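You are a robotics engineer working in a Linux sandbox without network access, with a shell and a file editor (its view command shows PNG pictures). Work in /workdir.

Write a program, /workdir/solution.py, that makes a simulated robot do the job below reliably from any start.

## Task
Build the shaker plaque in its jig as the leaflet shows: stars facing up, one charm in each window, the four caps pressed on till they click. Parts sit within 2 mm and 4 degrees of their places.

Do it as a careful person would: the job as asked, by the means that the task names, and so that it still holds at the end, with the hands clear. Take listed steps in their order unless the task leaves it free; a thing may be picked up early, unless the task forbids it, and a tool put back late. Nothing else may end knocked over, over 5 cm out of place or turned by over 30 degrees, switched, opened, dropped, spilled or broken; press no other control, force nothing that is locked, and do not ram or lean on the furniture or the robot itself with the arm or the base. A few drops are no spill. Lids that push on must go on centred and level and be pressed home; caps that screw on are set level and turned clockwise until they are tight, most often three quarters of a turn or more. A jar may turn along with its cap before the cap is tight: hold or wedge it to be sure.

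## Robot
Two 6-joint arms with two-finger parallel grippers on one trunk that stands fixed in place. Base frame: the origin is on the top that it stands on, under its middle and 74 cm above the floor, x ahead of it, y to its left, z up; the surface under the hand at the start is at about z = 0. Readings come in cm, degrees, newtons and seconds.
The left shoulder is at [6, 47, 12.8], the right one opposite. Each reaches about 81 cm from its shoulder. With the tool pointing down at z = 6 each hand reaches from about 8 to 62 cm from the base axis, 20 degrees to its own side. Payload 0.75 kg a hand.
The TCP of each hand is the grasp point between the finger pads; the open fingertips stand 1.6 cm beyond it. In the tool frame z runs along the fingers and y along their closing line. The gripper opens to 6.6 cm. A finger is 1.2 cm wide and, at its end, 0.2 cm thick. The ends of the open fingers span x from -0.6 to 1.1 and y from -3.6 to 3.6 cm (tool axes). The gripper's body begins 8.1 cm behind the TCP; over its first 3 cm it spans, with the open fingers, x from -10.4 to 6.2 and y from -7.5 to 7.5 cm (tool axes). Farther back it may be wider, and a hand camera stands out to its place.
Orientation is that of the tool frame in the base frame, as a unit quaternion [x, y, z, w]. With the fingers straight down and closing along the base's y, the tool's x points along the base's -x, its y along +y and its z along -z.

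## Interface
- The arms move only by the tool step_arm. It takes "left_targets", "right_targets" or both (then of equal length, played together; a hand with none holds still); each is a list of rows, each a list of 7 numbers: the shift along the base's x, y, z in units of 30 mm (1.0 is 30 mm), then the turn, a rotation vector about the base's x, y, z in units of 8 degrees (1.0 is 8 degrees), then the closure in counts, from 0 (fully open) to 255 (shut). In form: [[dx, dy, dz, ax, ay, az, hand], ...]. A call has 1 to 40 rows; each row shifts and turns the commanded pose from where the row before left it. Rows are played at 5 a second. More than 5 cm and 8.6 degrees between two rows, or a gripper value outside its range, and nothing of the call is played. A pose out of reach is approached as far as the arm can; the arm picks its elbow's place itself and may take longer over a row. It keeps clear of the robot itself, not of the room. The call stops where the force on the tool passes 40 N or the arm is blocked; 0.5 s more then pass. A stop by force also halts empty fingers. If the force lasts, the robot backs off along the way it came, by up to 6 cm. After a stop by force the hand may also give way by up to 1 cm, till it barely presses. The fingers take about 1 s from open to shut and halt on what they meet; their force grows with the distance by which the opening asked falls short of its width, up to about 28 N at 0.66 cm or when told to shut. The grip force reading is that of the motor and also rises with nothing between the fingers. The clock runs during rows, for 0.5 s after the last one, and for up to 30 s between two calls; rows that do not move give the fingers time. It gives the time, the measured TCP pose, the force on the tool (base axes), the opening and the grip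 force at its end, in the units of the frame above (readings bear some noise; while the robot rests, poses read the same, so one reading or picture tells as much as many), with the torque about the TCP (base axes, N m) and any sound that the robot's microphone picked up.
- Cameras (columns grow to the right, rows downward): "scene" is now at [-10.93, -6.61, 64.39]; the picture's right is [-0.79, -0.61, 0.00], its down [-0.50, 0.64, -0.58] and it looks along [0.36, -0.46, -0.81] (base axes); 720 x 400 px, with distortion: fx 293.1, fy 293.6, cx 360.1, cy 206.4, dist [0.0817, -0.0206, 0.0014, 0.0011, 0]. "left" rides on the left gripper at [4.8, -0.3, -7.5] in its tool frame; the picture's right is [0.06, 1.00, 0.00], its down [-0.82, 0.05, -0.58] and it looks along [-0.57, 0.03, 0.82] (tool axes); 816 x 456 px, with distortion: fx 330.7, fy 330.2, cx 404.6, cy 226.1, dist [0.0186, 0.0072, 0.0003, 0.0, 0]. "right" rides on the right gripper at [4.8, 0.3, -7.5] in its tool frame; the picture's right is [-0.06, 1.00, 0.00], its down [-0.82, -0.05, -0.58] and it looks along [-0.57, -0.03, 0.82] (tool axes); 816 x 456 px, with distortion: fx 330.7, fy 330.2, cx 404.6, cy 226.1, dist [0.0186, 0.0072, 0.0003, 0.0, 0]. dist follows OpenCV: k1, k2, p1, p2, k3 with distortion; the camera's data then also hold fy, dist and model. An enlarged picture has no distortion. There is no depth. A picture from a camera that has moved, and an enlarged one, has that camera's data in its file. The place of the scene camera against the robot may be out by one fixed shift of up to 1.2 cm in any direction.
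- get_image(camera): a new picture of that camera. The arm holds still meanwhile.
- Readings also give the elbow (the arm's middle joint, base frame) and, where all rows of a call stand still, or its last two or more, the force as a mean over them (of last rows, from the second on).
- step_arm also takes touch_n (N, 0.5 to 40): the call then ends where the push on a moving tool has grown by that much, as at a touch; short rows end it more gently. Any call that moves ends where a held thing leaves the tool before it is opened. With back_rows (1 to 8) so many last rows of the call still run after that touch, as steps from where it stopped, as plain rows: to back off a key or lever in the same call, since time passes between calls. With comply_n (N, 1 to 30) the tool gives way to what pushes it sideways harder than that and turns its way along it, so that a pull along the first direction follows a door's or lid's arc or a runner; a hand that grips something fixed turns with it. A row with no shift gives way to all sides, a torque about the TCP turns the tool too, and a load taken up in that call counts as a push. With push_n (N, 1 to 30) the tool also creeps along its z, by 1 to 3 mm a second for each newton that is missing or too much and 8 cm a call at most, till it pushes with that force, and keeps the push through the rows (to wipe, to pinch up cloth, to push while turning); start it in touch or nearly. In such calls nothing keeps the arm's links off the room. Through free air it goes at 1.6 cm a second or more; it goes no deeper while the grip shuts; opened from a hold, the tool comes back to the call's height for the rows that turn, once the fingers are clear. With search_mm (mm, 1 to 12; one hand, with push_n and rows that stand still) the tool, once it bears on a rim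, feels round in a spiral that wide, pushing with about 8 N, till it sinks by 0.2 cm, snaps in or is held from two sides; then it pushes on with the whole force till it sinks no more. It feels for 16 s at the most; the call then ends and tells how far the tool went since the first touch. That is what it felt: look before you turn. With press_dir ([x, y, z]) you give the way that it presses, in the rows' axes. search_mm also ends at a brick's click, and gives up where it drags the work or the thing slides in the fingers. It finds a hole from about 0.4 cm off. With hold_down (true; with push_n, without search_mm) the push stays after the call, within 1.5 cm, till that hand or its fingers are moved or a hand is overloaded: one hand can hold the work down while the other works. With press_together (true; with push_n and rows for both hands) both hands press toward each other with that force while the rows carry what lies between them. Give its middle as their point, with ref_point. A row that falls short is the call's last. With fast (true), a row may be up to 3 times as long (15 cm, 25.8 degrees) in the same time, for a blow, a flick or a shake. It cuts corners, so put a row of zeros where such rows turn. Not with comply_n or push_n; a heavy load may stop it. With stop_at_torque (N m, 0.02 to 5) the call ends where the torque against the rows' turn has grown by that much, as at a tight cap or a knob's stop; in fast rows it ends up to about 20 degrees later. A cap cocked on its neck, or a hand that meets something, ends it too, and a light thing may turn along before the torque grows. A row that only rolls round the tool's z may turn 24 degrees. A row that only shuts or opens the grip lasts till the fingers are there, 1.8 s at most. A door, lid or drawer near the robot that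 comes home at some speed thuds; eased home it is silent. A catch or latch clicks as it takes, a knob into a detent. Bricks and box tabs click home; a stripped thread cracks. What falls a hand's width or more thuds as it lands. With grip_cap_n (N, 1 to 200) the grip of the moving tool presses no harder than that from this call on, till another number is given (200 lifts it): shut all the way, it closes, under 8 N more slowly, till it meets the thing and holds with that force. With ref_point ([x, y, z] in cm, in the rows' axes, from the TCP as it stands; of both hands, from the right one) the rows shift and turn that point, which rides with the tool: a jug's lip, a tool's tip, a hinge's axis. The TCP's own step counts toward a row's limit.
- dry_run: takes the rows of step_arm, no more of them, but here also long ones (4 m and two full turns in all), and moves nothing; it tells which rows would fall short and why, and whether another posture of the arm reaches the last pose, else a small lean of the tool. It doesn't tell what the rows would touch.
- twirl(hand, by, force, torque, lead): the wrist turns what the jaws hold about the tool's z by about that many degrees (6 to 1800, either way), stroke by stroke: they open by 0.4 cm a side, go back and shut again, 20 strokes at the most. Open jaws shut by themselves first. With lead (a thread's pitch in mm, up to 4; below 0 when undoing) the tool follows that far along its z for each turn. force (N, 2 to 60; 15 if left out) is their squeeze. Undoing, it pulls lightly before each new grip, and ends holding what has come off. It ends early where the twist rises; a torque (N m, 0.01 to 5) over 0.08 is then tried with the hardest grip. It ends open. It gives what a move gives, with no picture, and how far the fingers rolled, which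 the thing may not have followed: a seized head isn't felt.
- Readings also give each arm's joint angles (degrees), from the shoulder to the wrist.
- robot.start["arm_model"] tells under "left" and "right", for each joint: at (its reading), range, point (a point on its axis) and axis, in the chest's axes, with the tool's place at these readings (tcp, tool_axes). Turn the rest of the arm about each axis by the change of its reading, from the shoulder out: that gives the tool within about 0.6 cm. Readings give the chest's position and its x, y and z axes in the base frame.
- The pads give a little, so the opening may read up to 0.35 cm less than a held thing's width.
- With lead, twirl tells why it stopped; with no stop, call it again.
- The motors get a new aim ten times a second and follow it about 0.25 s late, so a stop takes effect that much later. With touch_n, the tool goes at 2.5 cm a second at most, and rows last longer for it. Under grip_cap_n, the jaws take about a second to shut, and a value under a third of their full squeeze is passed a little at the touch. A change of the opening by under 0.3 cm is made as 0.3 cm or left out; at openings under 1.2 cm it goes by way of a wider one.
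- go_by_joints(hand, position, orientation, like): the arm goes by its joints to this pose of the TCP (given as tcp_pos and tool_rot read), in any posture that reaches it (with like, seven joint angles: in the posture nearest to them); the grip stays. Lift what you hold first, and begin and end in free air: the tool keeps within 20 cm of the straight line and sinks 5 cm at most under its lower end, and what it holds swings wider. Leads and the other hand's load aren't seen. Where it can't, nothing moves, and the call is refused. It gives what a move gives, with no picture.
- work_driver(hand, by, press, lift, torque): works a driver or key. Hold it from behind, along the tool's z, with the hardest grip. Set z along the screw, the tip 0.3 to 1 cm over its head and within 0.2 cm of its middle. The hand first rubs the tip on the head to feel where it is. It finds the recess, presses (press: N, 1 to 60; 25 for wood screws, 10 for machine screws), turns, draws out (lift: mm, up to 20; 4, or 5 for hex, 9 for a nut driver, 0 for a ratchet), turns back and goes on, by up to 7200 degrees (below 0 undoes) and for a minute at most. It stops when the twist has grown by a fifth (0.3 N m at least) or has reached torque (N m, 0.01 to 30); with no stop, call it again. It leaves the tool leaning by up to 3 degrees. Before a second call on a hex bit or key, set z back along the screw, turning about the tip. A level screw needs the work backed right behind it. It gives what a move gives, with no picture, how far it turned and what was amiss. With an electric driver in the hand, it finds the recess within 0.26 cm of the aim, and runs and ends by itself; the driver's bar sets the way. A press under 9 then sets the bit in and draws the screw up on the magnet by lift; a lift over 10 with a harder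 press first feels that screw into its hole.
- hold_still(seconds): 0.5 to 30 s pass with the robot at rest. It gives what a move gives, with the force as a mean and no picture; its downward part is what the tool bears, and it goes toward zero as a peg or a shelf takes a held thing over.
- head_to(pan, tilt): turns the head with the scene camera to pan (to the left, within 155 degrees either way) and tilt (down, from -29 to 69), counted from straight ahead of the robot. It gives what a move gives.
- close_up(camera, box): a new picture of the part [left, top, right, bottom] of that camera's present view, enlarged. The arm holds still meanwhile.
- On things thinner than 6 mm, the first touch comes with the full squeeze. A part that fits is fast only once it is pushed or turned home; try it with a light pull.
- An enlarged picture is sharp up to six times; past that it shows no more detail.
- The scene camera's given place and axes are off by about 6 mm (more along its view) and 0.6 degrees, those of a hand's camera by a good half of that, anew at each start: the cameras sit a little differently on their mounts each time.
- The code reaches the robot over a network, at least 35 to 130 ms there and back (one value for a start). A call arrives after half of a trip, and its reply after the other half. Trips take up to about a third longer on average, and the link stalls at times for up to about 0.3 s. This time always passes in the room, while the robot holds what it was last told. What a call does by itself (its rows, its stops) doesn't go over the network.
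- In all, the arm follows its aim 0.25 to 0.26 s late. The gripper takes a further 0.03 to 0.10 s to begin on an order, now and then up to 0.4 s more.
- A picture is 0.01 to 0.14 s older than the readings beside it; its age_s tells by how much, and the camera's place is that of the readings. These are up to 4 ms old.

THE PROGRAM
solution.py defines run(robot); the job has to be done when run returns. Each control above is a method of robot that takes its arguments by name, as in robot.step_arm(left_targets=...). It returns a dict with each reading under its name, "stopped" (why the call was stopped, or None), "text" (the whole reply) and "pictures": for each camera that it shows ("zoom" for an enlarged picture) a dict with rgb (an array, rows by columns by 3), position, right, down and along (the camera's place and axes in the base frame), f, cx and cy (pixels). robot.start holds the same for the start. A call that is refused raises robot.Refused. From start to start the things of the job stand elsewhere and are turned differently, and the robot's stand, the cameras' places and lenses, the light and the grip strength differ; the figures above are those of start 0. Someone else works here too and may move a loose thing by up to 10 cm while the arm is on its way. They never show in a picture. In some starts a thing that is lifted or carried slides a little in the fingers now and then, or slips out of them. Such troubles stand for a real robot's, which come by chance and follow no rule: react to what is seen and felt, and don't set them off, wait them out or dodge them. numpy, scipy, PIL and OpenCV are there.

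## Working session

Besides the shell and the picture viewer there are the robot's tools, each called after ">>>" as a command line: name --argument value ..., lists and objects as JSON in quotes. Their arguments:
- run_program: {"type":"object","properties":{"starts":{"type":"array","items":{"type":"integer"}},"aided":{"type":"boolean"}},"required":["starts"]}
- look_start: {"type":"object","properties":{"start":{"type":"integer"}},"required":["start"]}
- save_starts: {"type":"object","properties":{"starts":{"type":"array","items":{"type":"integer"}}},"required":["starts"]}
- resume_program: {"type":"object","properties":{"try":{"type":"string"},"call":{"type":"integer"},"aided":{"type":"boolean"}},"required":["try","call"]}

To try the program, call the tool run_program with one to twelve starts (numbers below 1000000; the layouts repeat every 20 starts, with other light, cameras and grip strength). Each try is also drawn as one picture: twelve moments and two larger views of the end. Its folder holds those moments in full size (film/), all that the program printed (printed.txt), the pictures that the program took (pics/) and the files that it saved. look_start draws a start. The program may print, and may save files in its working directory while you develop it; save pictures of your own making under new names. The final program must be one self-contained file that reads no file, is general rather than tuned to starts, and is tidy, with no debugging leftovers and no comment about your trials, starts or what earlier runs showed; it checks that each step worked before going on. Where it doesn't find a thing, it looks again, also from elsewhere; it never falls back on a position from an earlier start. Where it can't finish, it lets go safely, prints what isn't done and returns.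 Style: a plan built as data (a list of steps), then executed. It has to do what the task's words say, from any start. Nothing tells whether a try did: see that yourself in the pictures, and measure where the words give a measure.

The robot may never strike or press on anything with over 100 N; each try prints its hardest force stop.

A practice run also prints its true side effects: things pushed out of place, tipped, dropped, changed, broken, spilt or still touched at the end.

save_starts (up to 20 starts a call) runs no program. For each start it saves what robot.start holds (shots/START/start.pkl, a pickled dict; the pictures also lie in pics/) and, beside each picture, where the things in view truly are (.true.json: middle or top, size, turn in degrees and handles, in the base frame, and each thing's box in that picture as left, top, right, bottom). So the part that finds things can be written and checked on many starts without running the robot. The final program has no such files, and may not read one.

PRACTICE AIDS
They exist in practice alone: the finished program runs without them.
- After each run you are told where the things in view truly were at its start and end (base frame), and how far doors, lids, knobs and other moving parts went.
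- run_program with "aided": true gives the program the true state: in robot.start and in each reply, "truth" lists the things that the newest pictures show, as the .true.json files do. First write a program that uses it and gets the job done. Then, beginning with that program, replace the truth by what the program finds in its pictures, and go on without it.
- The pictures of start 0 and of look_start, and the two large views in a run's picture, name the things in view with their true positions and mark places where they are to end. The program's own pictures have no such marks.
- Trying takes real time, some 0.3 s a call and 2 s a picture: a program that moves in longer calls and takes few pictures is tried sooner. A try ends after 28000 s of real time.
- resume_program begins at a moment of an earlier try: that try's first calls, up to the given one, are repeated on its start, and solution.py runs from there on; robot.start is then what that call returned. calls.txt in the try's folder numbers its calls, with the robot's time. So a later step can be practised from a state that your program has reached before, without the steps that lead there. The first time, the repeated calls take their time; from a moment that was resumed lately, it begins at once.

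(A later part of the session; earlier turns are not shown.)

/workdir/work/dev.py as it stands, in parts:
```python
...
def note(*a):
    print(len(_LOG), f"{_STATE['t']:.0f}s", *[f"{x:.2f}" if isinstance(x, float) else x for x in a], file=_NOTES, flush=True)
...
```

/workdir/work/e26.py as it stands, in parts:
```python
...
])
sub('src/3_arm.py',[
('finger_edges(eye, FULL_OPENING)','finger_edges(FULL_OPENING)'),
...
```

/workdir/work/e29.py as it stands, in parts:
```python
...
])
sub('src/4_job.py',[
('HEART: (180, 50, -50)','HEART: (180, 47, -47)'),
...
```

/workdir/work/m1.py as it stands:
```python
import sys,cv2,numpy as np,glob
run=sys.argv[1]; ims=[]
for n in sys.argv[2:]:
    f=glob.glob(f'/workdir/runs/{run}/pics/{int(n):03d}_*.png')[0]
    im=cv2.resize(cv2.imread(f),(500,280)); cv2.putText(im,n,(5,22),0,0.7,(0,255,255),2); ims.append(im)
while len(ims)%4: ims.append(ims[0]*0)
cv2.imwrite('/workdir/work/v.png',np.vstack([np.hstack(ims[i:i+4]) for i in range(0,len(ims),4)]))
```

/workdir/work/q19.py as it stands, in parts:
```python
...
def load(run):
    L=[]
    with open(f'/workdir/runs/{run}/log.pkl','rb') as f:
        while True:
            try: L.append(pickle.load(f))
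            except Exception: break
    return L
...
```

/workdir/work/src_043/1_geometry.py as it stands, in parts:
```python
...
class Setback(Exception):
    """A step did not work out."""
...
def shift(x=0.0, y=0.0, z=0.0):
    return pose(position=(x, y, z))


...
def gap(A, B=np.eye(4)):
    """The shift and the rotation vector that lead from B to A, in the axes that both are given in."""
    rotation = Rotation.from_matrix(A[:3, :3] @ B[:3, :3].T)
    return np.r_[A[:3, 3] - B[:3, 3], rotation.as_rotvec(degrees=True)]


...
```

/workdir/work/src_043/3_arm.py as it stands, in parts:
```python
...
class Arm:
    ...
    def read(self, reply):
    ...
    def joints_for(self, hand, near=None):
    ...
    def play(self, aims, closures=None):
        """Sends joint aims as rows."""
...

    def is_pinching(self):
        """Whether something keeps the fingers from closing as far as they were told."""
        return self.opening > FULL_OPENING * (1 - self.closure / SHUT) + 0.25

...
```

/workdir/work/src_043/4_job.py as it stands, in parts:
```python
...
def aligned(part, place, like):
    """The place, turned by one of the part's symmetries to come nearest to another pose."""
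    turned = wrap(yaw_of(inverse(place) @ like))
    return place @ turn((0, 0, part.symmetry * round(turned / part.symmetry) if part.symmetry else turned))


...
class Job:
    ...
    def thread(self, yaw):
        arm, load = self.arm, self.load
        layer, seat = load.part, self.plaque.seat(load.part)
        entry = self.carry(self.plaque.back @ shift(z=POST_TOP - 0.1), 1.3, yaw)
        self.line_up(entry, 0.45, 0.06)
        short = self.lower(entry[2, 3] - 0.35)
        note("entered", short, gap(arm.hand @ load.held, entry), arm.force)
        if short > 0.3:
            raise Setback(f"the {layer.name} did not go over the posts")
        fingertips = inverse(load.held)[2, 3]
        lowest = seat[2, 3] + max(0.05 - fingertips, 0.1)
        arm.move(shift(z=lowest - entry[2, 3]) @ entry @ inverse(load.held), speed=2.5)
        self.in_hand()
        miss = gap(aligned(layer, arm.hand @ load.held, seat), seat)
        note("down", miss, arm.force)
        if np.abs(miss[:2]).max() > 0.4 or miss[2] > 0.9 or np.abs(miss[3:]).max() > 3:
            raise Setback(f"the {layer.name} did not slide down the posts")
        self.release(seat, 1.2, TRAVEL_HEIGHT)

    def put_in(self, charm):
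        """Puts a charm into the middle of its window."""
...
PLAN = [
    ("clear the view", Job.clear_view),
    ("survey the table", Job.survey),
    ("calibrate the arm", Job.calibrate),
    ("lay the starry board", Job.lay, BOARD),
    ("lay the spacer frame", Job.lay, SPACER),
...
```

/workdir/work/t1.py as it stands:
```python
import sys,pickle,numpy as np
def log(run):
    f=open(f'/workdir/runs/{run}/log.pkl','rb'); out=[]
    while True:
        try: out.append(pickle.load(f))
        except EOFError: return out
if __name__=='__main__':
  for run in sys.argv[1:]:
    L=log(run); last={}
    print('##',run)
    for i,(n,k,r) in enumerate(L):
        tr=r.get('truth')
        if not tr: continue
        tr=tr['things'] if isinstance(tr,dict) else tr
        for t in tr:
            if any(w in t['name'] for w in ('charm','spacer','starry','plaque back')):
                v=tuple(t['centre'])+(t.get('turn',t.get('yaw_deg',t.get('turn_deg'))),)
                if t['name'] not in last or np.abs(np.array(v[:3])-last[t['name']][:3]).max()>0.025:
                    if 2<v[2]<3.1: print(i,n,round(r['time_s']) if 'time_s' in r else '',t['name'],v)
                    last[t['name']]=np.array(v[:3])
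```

```bash
cd /workdir && sed -i "s/t.get('turn',t.get('yaw_deg',t.get('turn_deg')))/t['yaw']/" work/t1.py && python work/t1.py 044_start239 044_start233 044_start238 | cut -c1-110; grep -h "placed\|at window" runs/044_start23?/notes.txt; cat src/2_vision.py | sed -n 1,200p
```

```text
## 044_start239
8 step_arm 12 plaque back (27.9, -23.2, 2.8, -90.0)
50 step_arm 86 starry backing board (28.0, -23.1, 2.9, -90.0)
52 close_up  starry backing board (28.0, -23.1, 2.8, -90.0)
53 step_arm 89 starry backing board (28.0, -23.2, 2.2, -90.0)
86 step_arm 142 starry backing board (28.0, -23.1, 2.2, -90.0)
90 step_arm 145 thick spacer frame (28.0, -23.1, 2.8, -90.0)
153 step_arm 246 yellow star charm (28.1, -19.3, 2.8, -162.0)
190 step_arm 303 red heart charm (27.9, -23.2, 2.8, -90.0)
229 step_arm 368 pink disc charm (27.9, -27.2, 2.8, 70.0)
271 step_arm 426 starry backing board (27.9, -23.1, 2.2, -90.0)
271 step_arm 426 yellow star charm (28.0, -19.3, 2.8, -162.0)
272 step_arm 427 starry backing board (27.9, -23.2, 2.2, -90.0)
272 step_arm 427 thick spacer frame (28.0, -23.2, 2.8, -90.0)
305 step_arm 479 plaque back (27.9, -23.3, 2.8, -90.0)
340 step_arm 531 yellow star charm (28.0, -19.4, 2.8, -161.0)
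340 step_arm 531 red heart charm (27.9, -23.3, 2.8, -90.0)
340 step_arm 531 pink disc charm (27.9, -27.3, 2.8, 70.0)
341 step_arm 532 thick spacer frame (27.9, -23.2, 2.8, -90.0)
355 step_arm 554 yellow star charm (28.0, -19.4, 2.7, -161.0)
356 step_arm 555 starry backing board (27.9, -23.2, 2.1, -90.0)
356 step_arm 555 red heart charm (27.9, -23.3, 2.7, -90.0)
358 step_arm 558 starry backing board (27.9, -23.2, 2.2, -90.0)
358 step_arm 558 yellow star charm (28.0, -19.4, 2.8, -161.0)
358 step_arm 558 red heart charm (27.9, -23.3, 2.8, -90.0)
403 step_arm 629 starry backing board (27.9, -23.2, 2.1, -90.0)
403 step_arm 629 yellow star charm (28.0, -19.4, 2.7, -161.0)
403 step_arm 629 red heart charm (27.9, -23.3, 2.7, -90.0)
405 step_arm 632 starry backing board (27.9, -23.2, 2.2, -90.0)
405 step_arm 632 red heart charm (27.9, -23.3, 2.8, -90.0)
406 step_arm 634 yellow star charm (28.0, -19.4, 2.8, -161.0)
439 step_arm 684 red heart charm (27.8, -23.3, 2.8, -90.0)
439 step_arm 684 plaque back (27.8, -23.3, 2.8, -90.0)
450 step_arm 704 pink disc charm (27.9, -27.3, 2.7, 70.0)
451 step_arm 705 starry backing board (27.9, -23.2, 2.1, -90.0)
451 step_arm 705 red heart charm (27.8, -23.3, 2.7, -90.0)
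453 step_arm 708 starry backing board (27.9, -23.2, 2.2, -90.0)
453 step_arm 708 red heart charm (27.8, -23.3, 2.8, -90.0)
454 step_arm 710 pink disc charm (27.9, -27.3, 2.8, 70.0)
496 step_arm 778 starry backing board (27.9, -23.2, 2.1, -90.0)
496 step_arm 778 pink disc charm (27.9, -27.3, 2.7, 70.0)
496 step_arm 778 plaque back (27.9, -23.3, 2.8, -90.0)
497 step_arm 779 red heart charm (27.8, -23.3, 2.7, -90.0)
498 step_arm 780 red heart charm (27.9, -23.3, 2.7, -90.0)
499 step_arm 781 yellow star charm (28.0, -19.4, 2.7, -162.0)
499 step_arm 781 red heart charm (27.8, -23.3, 2.7, -90.0)
500 step_arm 783 yellow star charm (28.0, -19.4, 2.8, -162.0)
500 step_arm 783 red heart charm (27.8, -23.3, 2.8, -90.0)
500 step_arm 783 plaque back (27.8, -23.3, 2.8, -90.0)
501 step_arm 784 starry backing board (27.9, -23.2, 2.2, -90.0)
501 step_arm 784 pink disc charm (27.9, -27.3, 2.8, 70.0)
## 044_start233
8 step_arm 13 plaque back (27.9, -23.2, 2.8, -90.0)
48 step_arm 82 starry backing board (28.0, -23.1, 2.7, -90.0)
49 get_image  starry backing board (27.9, -23.1, 2.7, -90.0)
51 step_arm 85 starry backing board (27.9, -23.1, 2.2, -90.0)
86 step_arm 139 thick spacer frame (28.0, -23.1, 2.8, -90.0)
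144 step_arm 228 yellow star charm (28.0, -19.0, 2.8, -18.0)
175 step_arm 274 red heart charm (28.0, -23.0, 2.8, -90.0)
206 step_arm 320 pink disc charm (28.0, -27.1, 2.8, -89.0)
216 step_arm 346 starry backing board (27.9, -23.1, 2.1, -90.0)
216 step_arm 346 yellow star charm (28.0, -19.0, 2.7, -18.0)
216 step_arm 346 red heart charm (28.0, -23.0, 2.7, -90.0)
216 step_arm 346 pink disc charm (28.0, -27.1, 2.7, -89.0)
223 step_arm 353 starry backing board (28.0, -23.1, 2.1, -90.0)
223 step_arm 353 plaque back (28.0, -23.2, 2.8, -90.0)
224 step_arm 354 red heart charm (28.1, -23.0, 2.7, -90.0)
225 step_arm 358 starry backing board (28.0, -23.1, 2.2, -90.0)
225 step_arm 358 yellow star charm (28.0, -19.0, 2.8, -18.0)
225 step_arm 358 red heart charm (28.1, -23.0, 2.8, -90.0)
225 step_arm 358 pink disc charm (28.0, -27.1, 2.8, -89.0)
267 step_arm 422 yellow star charm (28.1, -19.0, 2.8, -18.0)
300 step_arm 474 yellow star charm (28.0, -19.0, 2.8, -18.0)
336 step_arm 531 starry backing board (27.9, -23.1, 2.2, -90.0)
336 step_arm 531 red heart charm (28.0, -23.0, 2.8, -90.0)
336 step_arm 531 plaque back (27.9, -23.2, 2.8, -90.0)
340 step_arm 534 starry backing board (27.9, -23.2, 2.2, -90.0)
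340 step_arm 534 thick spacer frame (28.0, -23.2, 2.8, -90.0)
340 step_arm 534 red heart charm (28.0, -23.1, 2.8, -89.0)
340 step_arm 534 pink disc charm (28.0, -27.2, 2.8, -88.0)
352 step_arm 558 yellow star charm (28.0, -19.0, 2.7, -17.0)
352 step_arm 558 pink disc charm (27.9, -27.2, 2.8, -88.0)
354 step_arm 561 starry backing board (27.9, -23.2, 2.1, -90.0)
354 step_arm 561 plaque back (27.9, -23.3, 2.8, -90.0)
355 step_arm 562 starry backing board (27.9, -23.2, 2.2, -90.0)
355 step_arm 562 yellow star charm (28.0, -19.1, 2.8, -17.0)
383 step_arm 605 yellow star charm (28.0, -19.1, 2.7, -17.0)
384 step_arm 609 yellow star charm (28.0, -19.1, 2.8, -17.0)
412 step_arm 650 starry backing board (27.9, -23.2, 2.1, -90.0)
412 step_arm 650 yellow star charm (28.0, -19.1, 2.7, -17.0)
412 step_arm 650 red heart charm (28.0, -23.1, 2.7, -89.0)
414 step_arm 652 pink disc charm (27.9, -27.2, 2.7, -89.0)
415 step_arm 654 starry backing board (27.9, -23.2, 2.2, -90.0)
415 step_arm 654 red heart charm (28.0, -23.1, 2.8, -90.0)
415 step_arm 654 pink disc charm (27.9, -27.2, 2.8, -89.0)
416 step_arm 656 thick spacer frame (27.9, -23.2, 2.8, -90.0)
416 step_arm 656 yellow star charm (28.0, -19.1, 2.8, -17.0)
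446 step_arm 709 thick spacer frame (28.0, -23.2, 2.8, -90.0)
446 step_arm 709 yellow star charm (28.0, -19.0, 2.8, -18.0)
459 step_arm 730 starry backing board (27.9, -23.2, 2.1, -90.0)
459 step_arm 730 thick spacer frame (27.9, -23.2, 2.8, -90.0)
459 step_arm 730 pink disc charm (27.9, -27.2, 2.7, -89.0)
460 step_arm 731 starry backing board (27.9, -23.2, 2.2, -90.0)
460 step_arm 731 yellow star charm (27.9, -19.1, 2.8, -18.0)
461 step_arm 732 red heart charm (27.9, -23.1, 2.8, -90.0)
461 step_arm 732 pink disc charm (27.9, -27.2, 2.8, -89.0)
461 step_arm 732 plaque back (27.8, -23.3, 2.8, -90.0)
462 step_arm 734 starry backing board (27.9, -23.2, 2.1, -90.0)
462 step_arm 734 red heart charm (27.9, -23.1, 2.7, -90.0)
462 step_arm 734 pink disc charm (27.9, -27.2, 2.7, -89.0)
462 step_arm 734 plaque back (27.9, -23.3, 2.8, -90.0)
463 step_arm 736 starry backing board (27.9, -23.2, 2.2, -90.0)
463 step_arm 736 red heart charm (27.9, -23.1, 2.8, -90.0)
463 step_arm 736 pink disc charm (27.9, -27.2, 2.8, -89.0)
463 step_arm 736 plaque back (27.8, -23.3, 2.8, -90.0)
506 step_arm 806 starry backing board (27.9, -23.2, 2.1, -90.0)
506 step_arm 806 red heart charm (27.9, -23.1, 2.7, -90.0)
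506 step_arm 806 pink disc charm (27.9, -27.2, 2.7, -89.0)
506 step_arm 806 plaque back (27.9, -23.3, 2.8, -90.0)
507 step_arm 808 yellow star charm (27.9, -19.1, 2.7, -18.0)
507 step_arm 808 plaque back (27.8, -23.3, 2.8, -90.0)
508 step_arm 809 plaque back (27.9, -23.3, 2.8, -90.0)
509 step_arm 810 starry backing board (27.9, -23.2, 2.2, -90.0)
509 step_arm 810 yellow star charm (27.9, -19.1, 2.8, -18.0)
509 step_arm 810 red heart charm (27.9, -23.1, 2.8, -90.0)
510 step_arm 812 pink disc charm (27.9, -27.2, 2.8, -89.0)
510 step_arm 812 plaque back (27.8, -23.3, 2.8, -90.0)
## 044_start238
8 step_arm 12 plaque back (27.9, -23.2, 2.8, -90.0)
52 step_arm 98 plaque back (27.9, -23.3, 2.8, -90.0)
53 step_arm 100 starry backing board (28.0, -23.1, 2.9, -90.0)
53 step_arm 100 plaque back (28.0, -23.2, 2.8, -90.0)
56 step_arm 103 starry backing board (28.0, -23.2, 2.2, -90.0)
88 step_arm 155 plaque back (28.0, -23.3, 2.8, -90.0)
93 step_arm 160 thick spacer frame (28.0, -23.2, 2.8, -90.0)
123 step_arm 205 yellow star charm (28.2, -19.2, 2.8, -90.0)
170 step_arm 272 red heart charm (28.0, -23.2, 2.8, -90.0)
171 step_arm 274 starry backing board (27.9, -23.2, 2.2, -90.0)
171 step_arm 274 thick spacer frame (27.9, -23.2, 2.8, -90.0)
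171 step_arm 274 yellow star charm (28.1, -19.2, 2.8, -90.0)
171 step_arm 274 red heart charm (27.9, -23.2, 2.8, -90.0)
201 step_arm 322 pink disc charm (27.9, -27.3, 2.8, 95.0)
242 step_arm 385 plaque back (27.9, -23.3, 2.8, -90.0)
243 step_arm 386 starry backing board (27.9, -23.2, 2.1, -90.0)
243 step_arm 386 yellow star charm (28.1, -19.2, 2.7, -90.0)
243 step_arm 386 red heart charm (27.9, -23.2, 2.7, -90.0)
243 step_arm 386 pink disc charm (27.9, -27.3, 2.7, 95.0)
246 step_arm 389 starry backing board (27.9, -23.2, 2.2, -90.0)
246 step_arm 389 yellow star charm (28.1, -19.2, 2.8, -90.0)
246 step_arm 389 red heart charm (28.0, -23.2, 2.8, -90.0)
246 step_arm 389 pink disc charm (28.0, -27.3, 2.8, 95.0)
278 get_image  yellow star charm (28.2, -19.2, 2.8, -90.0)
313 step_arm 497 yellow star charm (28.1, -19.2, 2.8, -90.0)
326 step_arm 518 starry backing board (27.9, -23.2, 2.1, -90.0)
326 step_arm 518 yellow star charm (28.1, -19.2, 2.7, -90.0)
327 step_arm 519 red heart charm (28.0, -23.2, 2.7, -90.0)
329 step_arm 522 starry backing board (27.9, -23.2, 2.2, -90.0)
329 step_arm 522 red heart charm (28.0, -23.2, 2.8, -90.0)
330 step_arm 524 yellow star charm (28.1, -19.2, 2.8, -90.0)
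361 step_arm 566 thick spacer frame (27.8, -23.2, 2.8, -90.0)
361 step_arm 566 red heart charm (27.9, -23.2, 2.8, -89.0)
362 step_arm 568 starry backing board (27.9, -23.2, 2.1, -90.0)
362 step_arm 568 thick spacer frame (27.9, -23.2, 2.8, -90.0)
362 step_arm 568 yellow star charm (28.1, -19.2, 2.7, -90.0)
362 step_arm 568 red heart charm (27.9, -23.2, 2.7, -90.0)
362 step_arm 568 pink disc charm (28.0, -27.3, 2.7, 96.0)
363 step_arm 570 starry backing board (27.9, -23.2, 2.2, -90.0)
363 step_arm 570 yellow star charm (28.1, -19.2, 2.8, -90.0)
363 step_arm 570 red heart charm (27.9, -23.2, 2.8, -90.0)
363 step_arm 570 pink disc charm (28.0, -27.3, 2.8, 96.0)
372 step_arm 586 starry backing board (27.9, -23.2, 2.1, -90.0)
372 step_arm 586 yellow star charm (28.1, -19.2, 2.7, -90.0)
372 step_arm 586 red heart charm (27.9, -23.2, 2.7, -90.0)
374 step_arm 589 thick spacer frame (27.8, -23.2, 2.8, -90.0)
375 step_arm 590 pink disc charm (28.0, -27.3, 2.7, 96.0)
376 step_arm 591 pink disc charm (28.0, -27.3, 2.8, 96.0)
377 step_arm 593 starry backing board (27.9, -23.2, 2.2, -90.0)
377 step_arm 593 yellow star charm (28.1, -19.2, 2.8, -90.0)
377 step_arm 593 red heart charm (27.9, -23.2, 2.8, -90.0)
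404 step_arm 634 pink disc charm (27.9, -27.3, 2.8, 96.0)
419 step_arm 660 pink disc charm (27.9, -27.3, 2.7, 96.0)
420 step_arm 661 starry backing board (27.9, -23.2, 2.1, -90.0)
421 step_arm 662 starry backing board (27.9, -23.2, 2.2, -90.0)
422 step_arm 664 pink disc charm (27.9, -27.3, 2.8, 95.0)
422 step_arm 664 plaque back (27.8, -23.3, 2.8, -90.0)
464 step_arm 733 starry backing board (27.9, -23.2, 2.1, -90.0)
464 step_arm 733 red heart charm (27.9, -23.2, 2.7, -90.0)
464 step_arm 733 pink disc charm (27.9, -27.3, 2.7, 95.0)
464 step_arm 733 plaque back (27.9, -23.3, 2.8, -90.0)
465 step_arm 734 yellow star charm (28.1, -19.2, 2.7, -90.0)
465 step_arm 734 plaque back (27.8, -23.3, 2.8, -90.0)
467 step_arm 737 plaque back (27.9, -23.3, 2.8, -90.0)
468 step_arm 738 starry backing board (27.9, -23.2, 2.2, -90.0)
468 step_arm 738 yellow star charm (28.1, -19.2, 2.8, -90.0)
468 step_arm 738 red heart charm (27.9, -23.2, 2.8, -90.0)
468 step_arm 738 pink disc charm (27.9, -27.3, 2.8, 95.0)
469 step_arm 740 plaque back (27.8, -23.3, 2.8, -90.0)
135 208s at window [-0.05 -0.08  0.66 -0.06  0.48  0.1 ] [-1.5 -0.3 -0.3]
143 225s at window [0.03 0.04 0.84 0.11 0.03 0.16] [-0.1 -0.7  1.7]
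148 232s placed [-0.02  0.01  0.06  0.19  0.18  0.43] (array([ 28. , -19. ,   2.8]), {'tilt': 0})
174 271s at window [ 0.02  0.07  0.69 -0.39  0.26  0.05] [-0.7  0.6  1. ]
179 278s placed [0.03 0.07 0.05 0.2  0.17 0.28] (array([ 28. , -23. ,   2.8]), {'tilt': 0})
205 317s at window [-0.02  0.02  0.59  0.26  0.1  -0.17] [-0.9  0.5  0.8]
210 324s placed [-0.04  0.26  0.06 23.19 -0.66  0.19] (array([ 28. , -27.1,   2.8]), {'tilt': 0})
229 361s placed [-0.03  0.   -0.04  0.23  0.16 -0.  ] (array([ 28. , -27.1,   2.8]), {'tilt': 0})
122 203s at window [ 0.06  0.03  0.6   0.17 -0.42 -0.3 ] [-0.4 -0.2  1.5]
127 209s placed [0.07 0.01 0.05 0.09 0.06 0.02] (array([ 28.2, -19.2,   2.8]), {'tilt': 0})
169 270s at window [ 0.03  0.02  0.76 -0.25  0.07  0.01] [ 0.1 -0.9  0. ]
174 276s placed [ 0.    0.03  0.02  0.05  0.05 -0.16] (array([ 27.9, -23.2,   2.8]), {'tilt': 0})
200 320s at window [ 0.03 -0.02  0.94 -0.06  0.2  -0.08] [-1.8 -0.5  0.9]
205 326s placed [-0.   -0.05 -0.03  0.16 -0.01  0.  ] (array([ 27.9, -27.3,   2.8]), {'tilt': 0})
152 244s at window [ 0.03 -0.03  0.85  0.11 -0.36  0.12] [-0.7  0.   1. ]
157 250s placed [ 0.03 -0.04  0.04  0.04  0.08  0.54] (array([ 28.1, -19.3,   2.8]), {'tilt': 0})
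183 290s at window [-0.   -0.08  0.49 -0.26  0.11 -0.08] [ 0.1 -1.4  1.2]
189 301s at window [-0.06 -0.07  0.47 -0.4   0.19  0.01] [-0.3  0.3  0.7]
194 307s placed [-0.08 -0.06  0.02  0.04  0.06  0.02] (array([ 27.9, -23.2,   2.8]), {'tilt': 0})
222 355s at window [ 0.09 -0.01  0.57  0.21 -0.13  0.15] [ 0.1 -1.1 -0.4]
228 366s at window [ 0.03 -0.02  0.76  0.06 -0.23 -0.09] [-0.1  0.6 -0.1]
233 372s placed [-0.05 -0.05 -0.03  0.07  0.14 -0.  ] (array([ 27.9, -27.2,   2.8]), {'tilt': 0})
246 386s placed [-0.04 -0.05 -0.07  0.1   0.09 -0.  ] (array([ 27.9, -27.2,   2.8]), {'tilt': 0})
# ---------------------------------------------------------------- pictures

def camera_pose(picture):
    axes = np.stack([picture["right"], picture["down"], picture["along"]], 1)
    return pose(squared_up(axes), picture["position"])


class View:
    """A picture with its lens and the pose of its camera."""

    def __init__(self, picture, camera):
        self.pose = camera
        self.image = cv2.GaussianBlur(np.asarray(picture["rgb"], np.float32), (0, 0), 0.6)
        self.size = np.array(self.image.shape[1::-1])
        self.focal = np.array([picture["f"], picture.get("fy", picture["f"])])
        self.centre = np.array([picture["cx"], picture["cy"]])
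        self.distortion = np.array(picture.get("dist", np.zeros(5)), float)
        self.clear = np.ones(self.image.shape[:2], np.uint8)

    @property
    def eye(self):
        return self.pose[:3, 3]

    def pixels(self, points):
        local = apply(inverse(self.pose), points)
        depth = np.maximum(local[..., 2], 0.3)
        x, y = local[..., 0] / depth, local[..., 1] / depth
        k1, k2, p1, p2, k3 = self.distortion
        r2 = np.minimum(x * x + y * y, 2.5)
        gain = 1 + r2 * (k1 + r2 * (k2 + r2 * k3))
        bent = [x * gain + 2 * p1 * x * y + p2 * (r2 + 2 * x * x),
                y * gain + 2 * p2 * x * y + p1 * (r2 + 2 * y * y)]
        return np.stack(bent, -1) * self.focal + self.centre

    def shows(self, pixels, margin=3):
        inside = ((pixels >= margin) & (pixels < self.size - 1 - margin)).all(-1)
        index = np.round(pixels[inside]).astype(int)
        inside[inside] = self.clear[index[:, 1], index[:, 0]] > 0
        return inside

    def cover(self, points, margin=0.0):
        """Leaves out the part of the picture that the convex hull of these points takes up."""
        pixels = np.clip(self.pixels(points), -5000, 5000)
        hull = cv2.convexHull(np.round(pixels).astype(np.int32))
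        cv2.fillConvexPoly(self.clear, hull, 0)
        width = round(2 * margin * self.focal[0] / np.linalg.norm(points[0] - self.eye))
        cv2.polylines(self.clear, [hull], True, 0, max(width, 1))

    def box(self, points, widest=6.0):
        """The part of the picture to enlarge so as to see these points."""
        pixels = self.pixels(points)
        low, high = np.maximum(pixels.min(0), 0), np.minimum(pixels.max(0), self.size)
        half = self.size * np.clip(((high - low) / self.size).max(), 1 / widest, 1) / 2
        middle = np.clip((low + high) / 2, half, self.size - half)
        return [int(v) for v in np.r_[middle - half, middle + half]]

    def light(self, points):
        """The log brightness at these points."""
        column, row = np.clip(np.round(self.pixels(points)), 0, self.size - 1).astype(int).T
        return np.log(self.image[row, column, 1] + 8)

    def white(self):
        """The log colour of the grey table."""
        logs = np.log(self.image[::4, ::4][self.clear[::4, ::4] > 0] + 8)
        logs = logs[logs[:, 1] > np.percentile(logs[:, 1], 25)]
        tints = logs - logs[:, 1:2]
        grey = np.zeros(3)
        for limit in (0.25, 0.12, 0.06):
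            near = np.linalg.norm(tints - grey, axis=1) < limit
            if near.sum() > 20:
                grey = np.median(tints[near], axis=0)
        return grey + np.median(logs[near, 1] if near.any() else logs[:, 1])


# ---------------------------------------------------------------- fitting shapes to edges

NO_EDGE = 1e3


def find_edges(view, pixels, normals, changes, reach):
    """For each sample, how far along its normal the three strongest fitting edges lie."""
    steps = np.arange(-reach - 4, reach + 4.01, 0.5)
    tangents = normals[:, ::-1] * (1, -1)
    profile = 0
    for side in (-1.5, -0.5, 0.5, 1.5):
        at = ((pixels + side * tangents)[:, None] + steps[:, None] * normals[:, None]).astype(np.float32)
        profile += cv2.remap(view.image, at[..., 0], at[..., 1], cv2.INTER_LINEAR,
                             borderMode=cv2.BORDER_REPLICATE) / 4
    slope = np.linalg.norm(profile[:, 9:-5] - profile[:, 5:-9], axis=2) / 2
    tint = np.einsum("nsc,nc->ns", np.log(profile + 8), changes)
    expected = np.maximum(tint[:, 11:-5] - tint[:, 5:-11], tint[:, 16:] - tint[:, :-16] - 0.05)
    fitting = (expected > 0.012) | ~changes.any(1)[:, None]
    before, here, after = slope[:, :-2], slope[:, 1:-1], slope[:, 2:]
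    peaks = np.where((here > before) & (here >= after) & (here > 1.8) & fitting, here, 0)
    peaks[peaks < 0.25 * peaks.max(1, keepdims=True)] = 0
    offsets = steps[8:-8] + 0.25 * (before - after) / np.minimum(before - 2 * here + after, -1e-6)
    best = np.argsort(-peaks, axis=1)[:, :3]
    return np.where(np.take_along_axis(peaks, best, 1) > 0, np.take_along_axis(offsets, best, 1), NO_EDGE)


@dataclass
class Match:
    """One body's edge samples in one view, and the edges found near them."""
    view: View
    body: int
    points: np.ndarray
    pixels: np.ndarray
    normals: np.ndarray
    offsets: np.ndarray
    reach: float
    scale: float    # pixels per cm


def match_edges(view, body, edges_of, T, reach):
    edges = edges_of(apply(inverse(T), view.eye))
    pixels = view.pixels(apply(T, edges[:, :3]))
    shown = view.shows(pixels)
    edges, pixels = edges[shown], pixels[shown]
    if len(edges) == 0:
        return None
    along, inward = (view.pixels(apply(T, edges[:, :3] + 0.01 * edges[:, i:i + 3])) - pixels for i in (3, 6))
    normals = unit(along[:, ::-1] * (1, -1))
    normals *= np.where((normals * inward).sum(1) < 0, -1, 1)[:, None]
    scale = view.focal[0] / np.median(apply(inverse(view.pose) @ T, edges[:, :3])[:, 2])
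    reach = float(np.clip(reach * scale, 2, 60))
    offsets = find_edges(view, pixels, normals, edges[:, 9:], reach)
    return Match(view, body, edges[:, :3], pixels, normals, offsets, reach, scale)


@dataclass
class Fit:
    values: np.ndarray
    poses: list
    agreement: np.ndarray   # for each body, the share of its samples that lie on an edge
    information: np.ndarray


def fit_edges(views, shapes, place, spread, reaches, start=None):
    """Finds the values, zero on average with this spread, at which place() puts the shapes on edges."""
    prior = np.diag(1 / np.square(spread))
    values = np.zeros(len(spread)) if start is None else np.array(start, float)
    for reach in reaches:
        matches = [match_edges(view, body, shape, T, reach)
                   for body, (shape, T) in enumerate(zip(shapes, place(values))) for view in views]
        matches = [m for m in matches if m]
        if not matches:
            return Fit(values, place(values), np.zeros(len(shapes)), prior)

        def drift(trial):
            poses = place(trial)
            return np.concatenate([((m.view.pixels(apply(poses[m.body], m.points)) - m.pixels)
                                    * m.normals).sum(1) for m in matches])

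        def each(field):
            return np.concatenate([np.full(len(m.points), getattr(m, field)) for m in matches])

        slopes = np.stack([drift(values + step) / 1e-3 for step in np.eye(len(values)) * 1e-3], 1)
        offsets = np.vstack([m.offsets for m in matches])
        change = np.zeros(len(values))
        for share in np.geomspace(0.6, 0.2, 6):
            misses = (slopes @ change)[:, None] - offsets
            miss = np.take_along_axis(misses, np.abs(misses).argmin(1)[:, None], 1)[:, 0]
            width = np.maximum(share * each("reach"), 0.6)
            weight = 1 / (1 + (miss / width) ** 2) ** 2 / (3 * width) ** 2
            information = (slopes.T * weight) @ slopes + prior
            change -= np.linalg.solve(information, slopes.T @ (weight * miss) + prior @ (values + change))
        values = values + change
    on_edge = np.abs(miss) < np.maximum(1.0, 0.025 * each("scale"))
    counts = [each("body") == body for body in range(len(shapes))]
    agreement = np.array([on_edge[c].sum() / max(c.sum(), 25) for c in counts])
    return Fit(values, place(values), agreement, information)


def fit_pose(views, shape, guess, spread, reaches, starts=(None,)):
    """The best fit of one shape near a guessed pose; spread and starts are in the shape's axes."""
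    fits = [fit_edges(views, [shape], lambda v: [guess @ twist(v)], spread, reaches, start) for start in starts]
    return max(fits, key=lambda fit: fit.agreement[0])


def shows_bore(view, face):
    """Whether a cap's face has the sharp-edged hole of its open end, rather than smooth reflections."""
    def sharpness(centre):
        rings = [apply(face, raised(circle(BORE_RADIUS + d, centre), 0)) for d in (-0.066, -0.022, 0.022, 0.066)]
        inside, across, outside = np.abs(np.diff([view.light(ring) for ring in rings], axis=0))
        return np.median(across - np.maximum(inside, outside))

    return max(map(sharpness, [(0, 0), *circle(0.03, count=8)])) > 0.08


def lacks_bore(view, cap):
    """Whether a cap at this place would turn its open end to the camera, though the view shows no hole."""
    return unit(apply(inverse(cap), view.eye))[2] < -0.4 and not shows_bore(view, cap)


# ---------------------------------------------------------------- finding parts by colour

def ramp(values, low, high):
    return np.clip((values - low) / (high - low), 0, 1)
```

```bash
cd /workdir && python work/m1.py 043_start239 152 190 225 228 231 235 242 263 269 271 272 273 307 346 446 495; grep -h "down\|laid\|entered" runs/044_start23?/notes.txt | grep -v "array" | cut -c1-110
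```

```text
47 80s entered -0.02 [-0.04 -0.04 -0.37 -1.07  0.52  0.14] [ 0.6  0.  -0.3]
50 82s down [ 0.01  0.12  0.59  0.04 -0.21  0.22] [1.  2.3 0. ]
55 91s laid [-0.    0.11  0.06 -0.06  0.01  0.03]
81 134s entered 0.06 [-0.05 -0.06 -0.29 -0.35  0.14  0.32] [ 0.7 -0.4  0.7]
85 136s down [ 0.05  0.13  0.28  0.11 -0.1   0.  ] [0.6 0.5 1.2]
90 144s laid [ 0.06  0.07 -0.05  0.21  0.18 -0.02]
266 420s entered 0.06 [-0.02 -0.04 -0.29  0.01  0.1  -0.24] [0.8 0.1 0.9]
269 422s down [ 0.11  0.13  0.67 -0.24  0.07 -0.17] [-0.3 -0.7  1.7]
274 430s laid [ 0.09  0.07 -0.21 -0.03 -0.02 -0.19]
300 474s entered 0.05 [-0.08 -0.1  -0.3  -0.42  0.41 -0.08] [0.5 0.2 1.2]
303 475s down [-0.02  0.04  0.68  0.08  0.19 -0.07] [0.8 0.2 0.8]
308 484s laid [ 0.07  0.02 -0.03 -0.06 -0.02 -0.17]
52 98s entered -0.06 [-0.05 -0.07 -0.41 -0.6   0.46  0.04] [-1.2 -1.5  0.3]
55 100s down [ 0.14  0.15  0.76 -0.16  0.13  0.03] [ 0.  -0.1  2.1]
60 108s laid [ 0.15  0.12  0.06 -0.25  0.13 -0.02]
88 155s entered -0.02 [-0.07 -0.13 -0.37 -0.28  0.5   0.08] [-1.4 -0.8  0.4]
92 157s down [ 0.08  0.06  0.37 -0.03  0.13 -0.02] [-0.8  0.3  0.9]
97 166s laid [ 0.04 -0.   -0.06  0.08  0.03 -0.07]
242 385s entered -0.04 [-0.13 -0.09 -0.39  0.5  -0.11 -0.31] [-1.4 -1.2  0.9]
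245 386s down [-0.03  0.    0.42 -1.12  0.35 -0.08] [-0.4 -1.   1.3]
250 394s laid [-0.06  0.04 -0.19 -0.17 -0.03 -0.15]
276 440s entered 0.00 [-0.06 -0.02 -0.35 -0.42  0.18  0.08] [-1.2 -1.8  0.2]
279 441s down [ 0.09  0.11  0.47  0.05 -0.03  0.16] [-0.1  0.9  1.1]
284 450s laid [ 0.15  0.09 -0.03 -0.21  0.06  0.08]
49 84s entered -0.02 [-0.1  -0.01 -0.37 -0.47  0.42  0.02] [-0.3 -1.3  0.4]
52 86s down [ 0.13  0.1   0.65 -0.25 -0.2  -0.13] [0.2 1.1 1.4]
57 95s laid [ 0.11  0.08 -0.04 -0.13  0.19 -0.06]
85 140s entered 0.02 [-0.12 -0.09 -0.34 -0.47  0.59 -0.03] [-0.8 -0.4  0.7]
89 142s down [ 0.04  0.13  0.35  0.18  0.16 -0.01] [0.7 0.  1.3]
94 150s laid [ 0.02  0.09 -0.08  0.02  0.06 -0.12]
272 427s entered -0.03 [-0.06 -0.13 -0.38  0.04  0.18  0.01] [0.3 1.8 1.6]
275 429s down [-0.01 -0.03  0.51 -0.31  0.28  0.06] [-0.3 -0.6  0.9]
280 437s laid [ 0.02 -0.02 -0.16 -0.17  0.08 -0.28]
305 479s entered -0.02 [-0.01 -0.08 -0.37 -0.57  0.35  0.21] [0.4 0.1 1.2]
308 481s down [ 0.06  0.05  0.54 -0.22  0.17  0.2 ] [1.8 0.7 1.9]
313 489s laid [ 0.09 -0.05 -0.02 -0.14  0.1   0.01]
```

View /workdir/work/v.png

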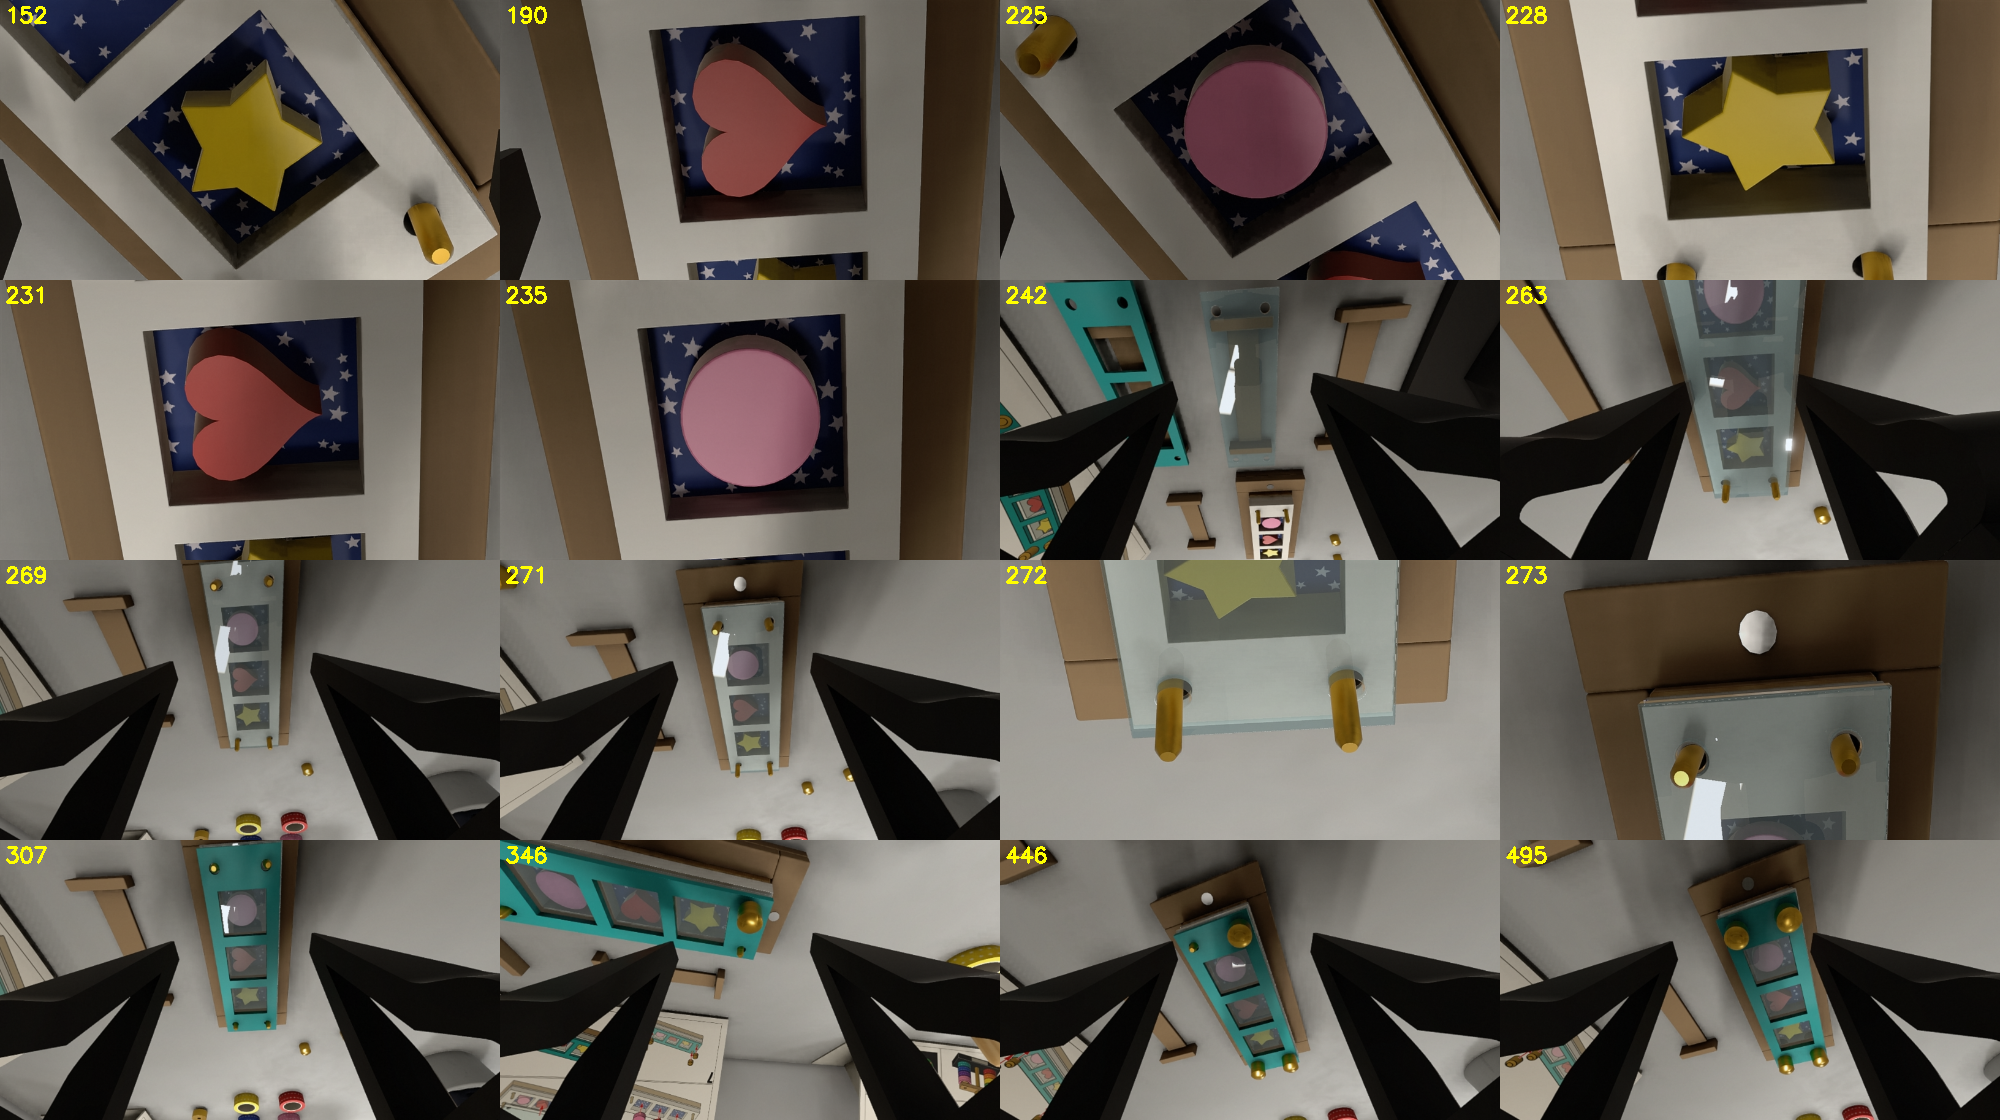

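```bash
cd /workdir && python - <<'E'
import re
p='src/3_arm.py'; s=open(p).read()
s=s.replace('''    def is_pinching(self):
''','''    def creep(self, target, tolerance):
        """Brings the hand onto a nearby pose where there is no room for a run-up, by adding up its misses."""
        joints, rest = self.joints_for(target, self.joints), self.aim
        for _ in range(14):
            miss = gap(self.hand, target)
            note("   creep", miss, self.aim - rest, self.force)
            if np.linalg.norm(miss[:2]) < tolerance or np.abs(self.aim - rest).max() > 2:
                break
            self.play([self.aim + joints - self.joints] * 2)

    def is_pinching(self):
''')
open(p,'w').write(s)
p='src/4_job.py'; s=open(p).read()
s=s.replace('''            raise Setback(f"the {layer.name} did not slide down the posts")
''','''            raise Setback(f"the {layer.name} did not slide down the posts")
        arm.creep(shift(*-miss[:2]) @ arm.hand, 0.03)
        note("centred", gap(aligned(layer, arm.hand @ load.held, seat), seat), arm.force)
''')
open(p,'w').write(s)
E
cat > work/cut.py <<'E'

PLAN[:] = PLAN[:5]
E
./build.sh dev cut; python - <<'E'
import glob,re,numpy as np
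v=[]
for f in glob.glob('/workdir/runs/0[34]*/notes.txt'):
    L=open(f).read().splitlines(); first=True
    for l in L:
        if 'at window' in l: first=True
        m=re.search(r'placed \[([^\]]*)\]',l)
        if m and first:
            a=np.array(m.group(1).split(),float); v.append(np.hypot(*a[:2])); first=False
v=np.array(v); print(len(v),[ (t,round((v>t).mean(),2)) for t in (0.06,0.08,0.1,0.12,0.14,0.16,0.3)])
E
```

```text
1991 lines
66 [(0.06, np.float64(0.55)), (0.08, np.float64(0.36)), (0.1, np.float64(0.23)), (0.12, np.float64(0.17)), (0.14, np.float64(0.09)), (0.16, np.float64(0.08)), (0.3, np.float64(0.05))]
```

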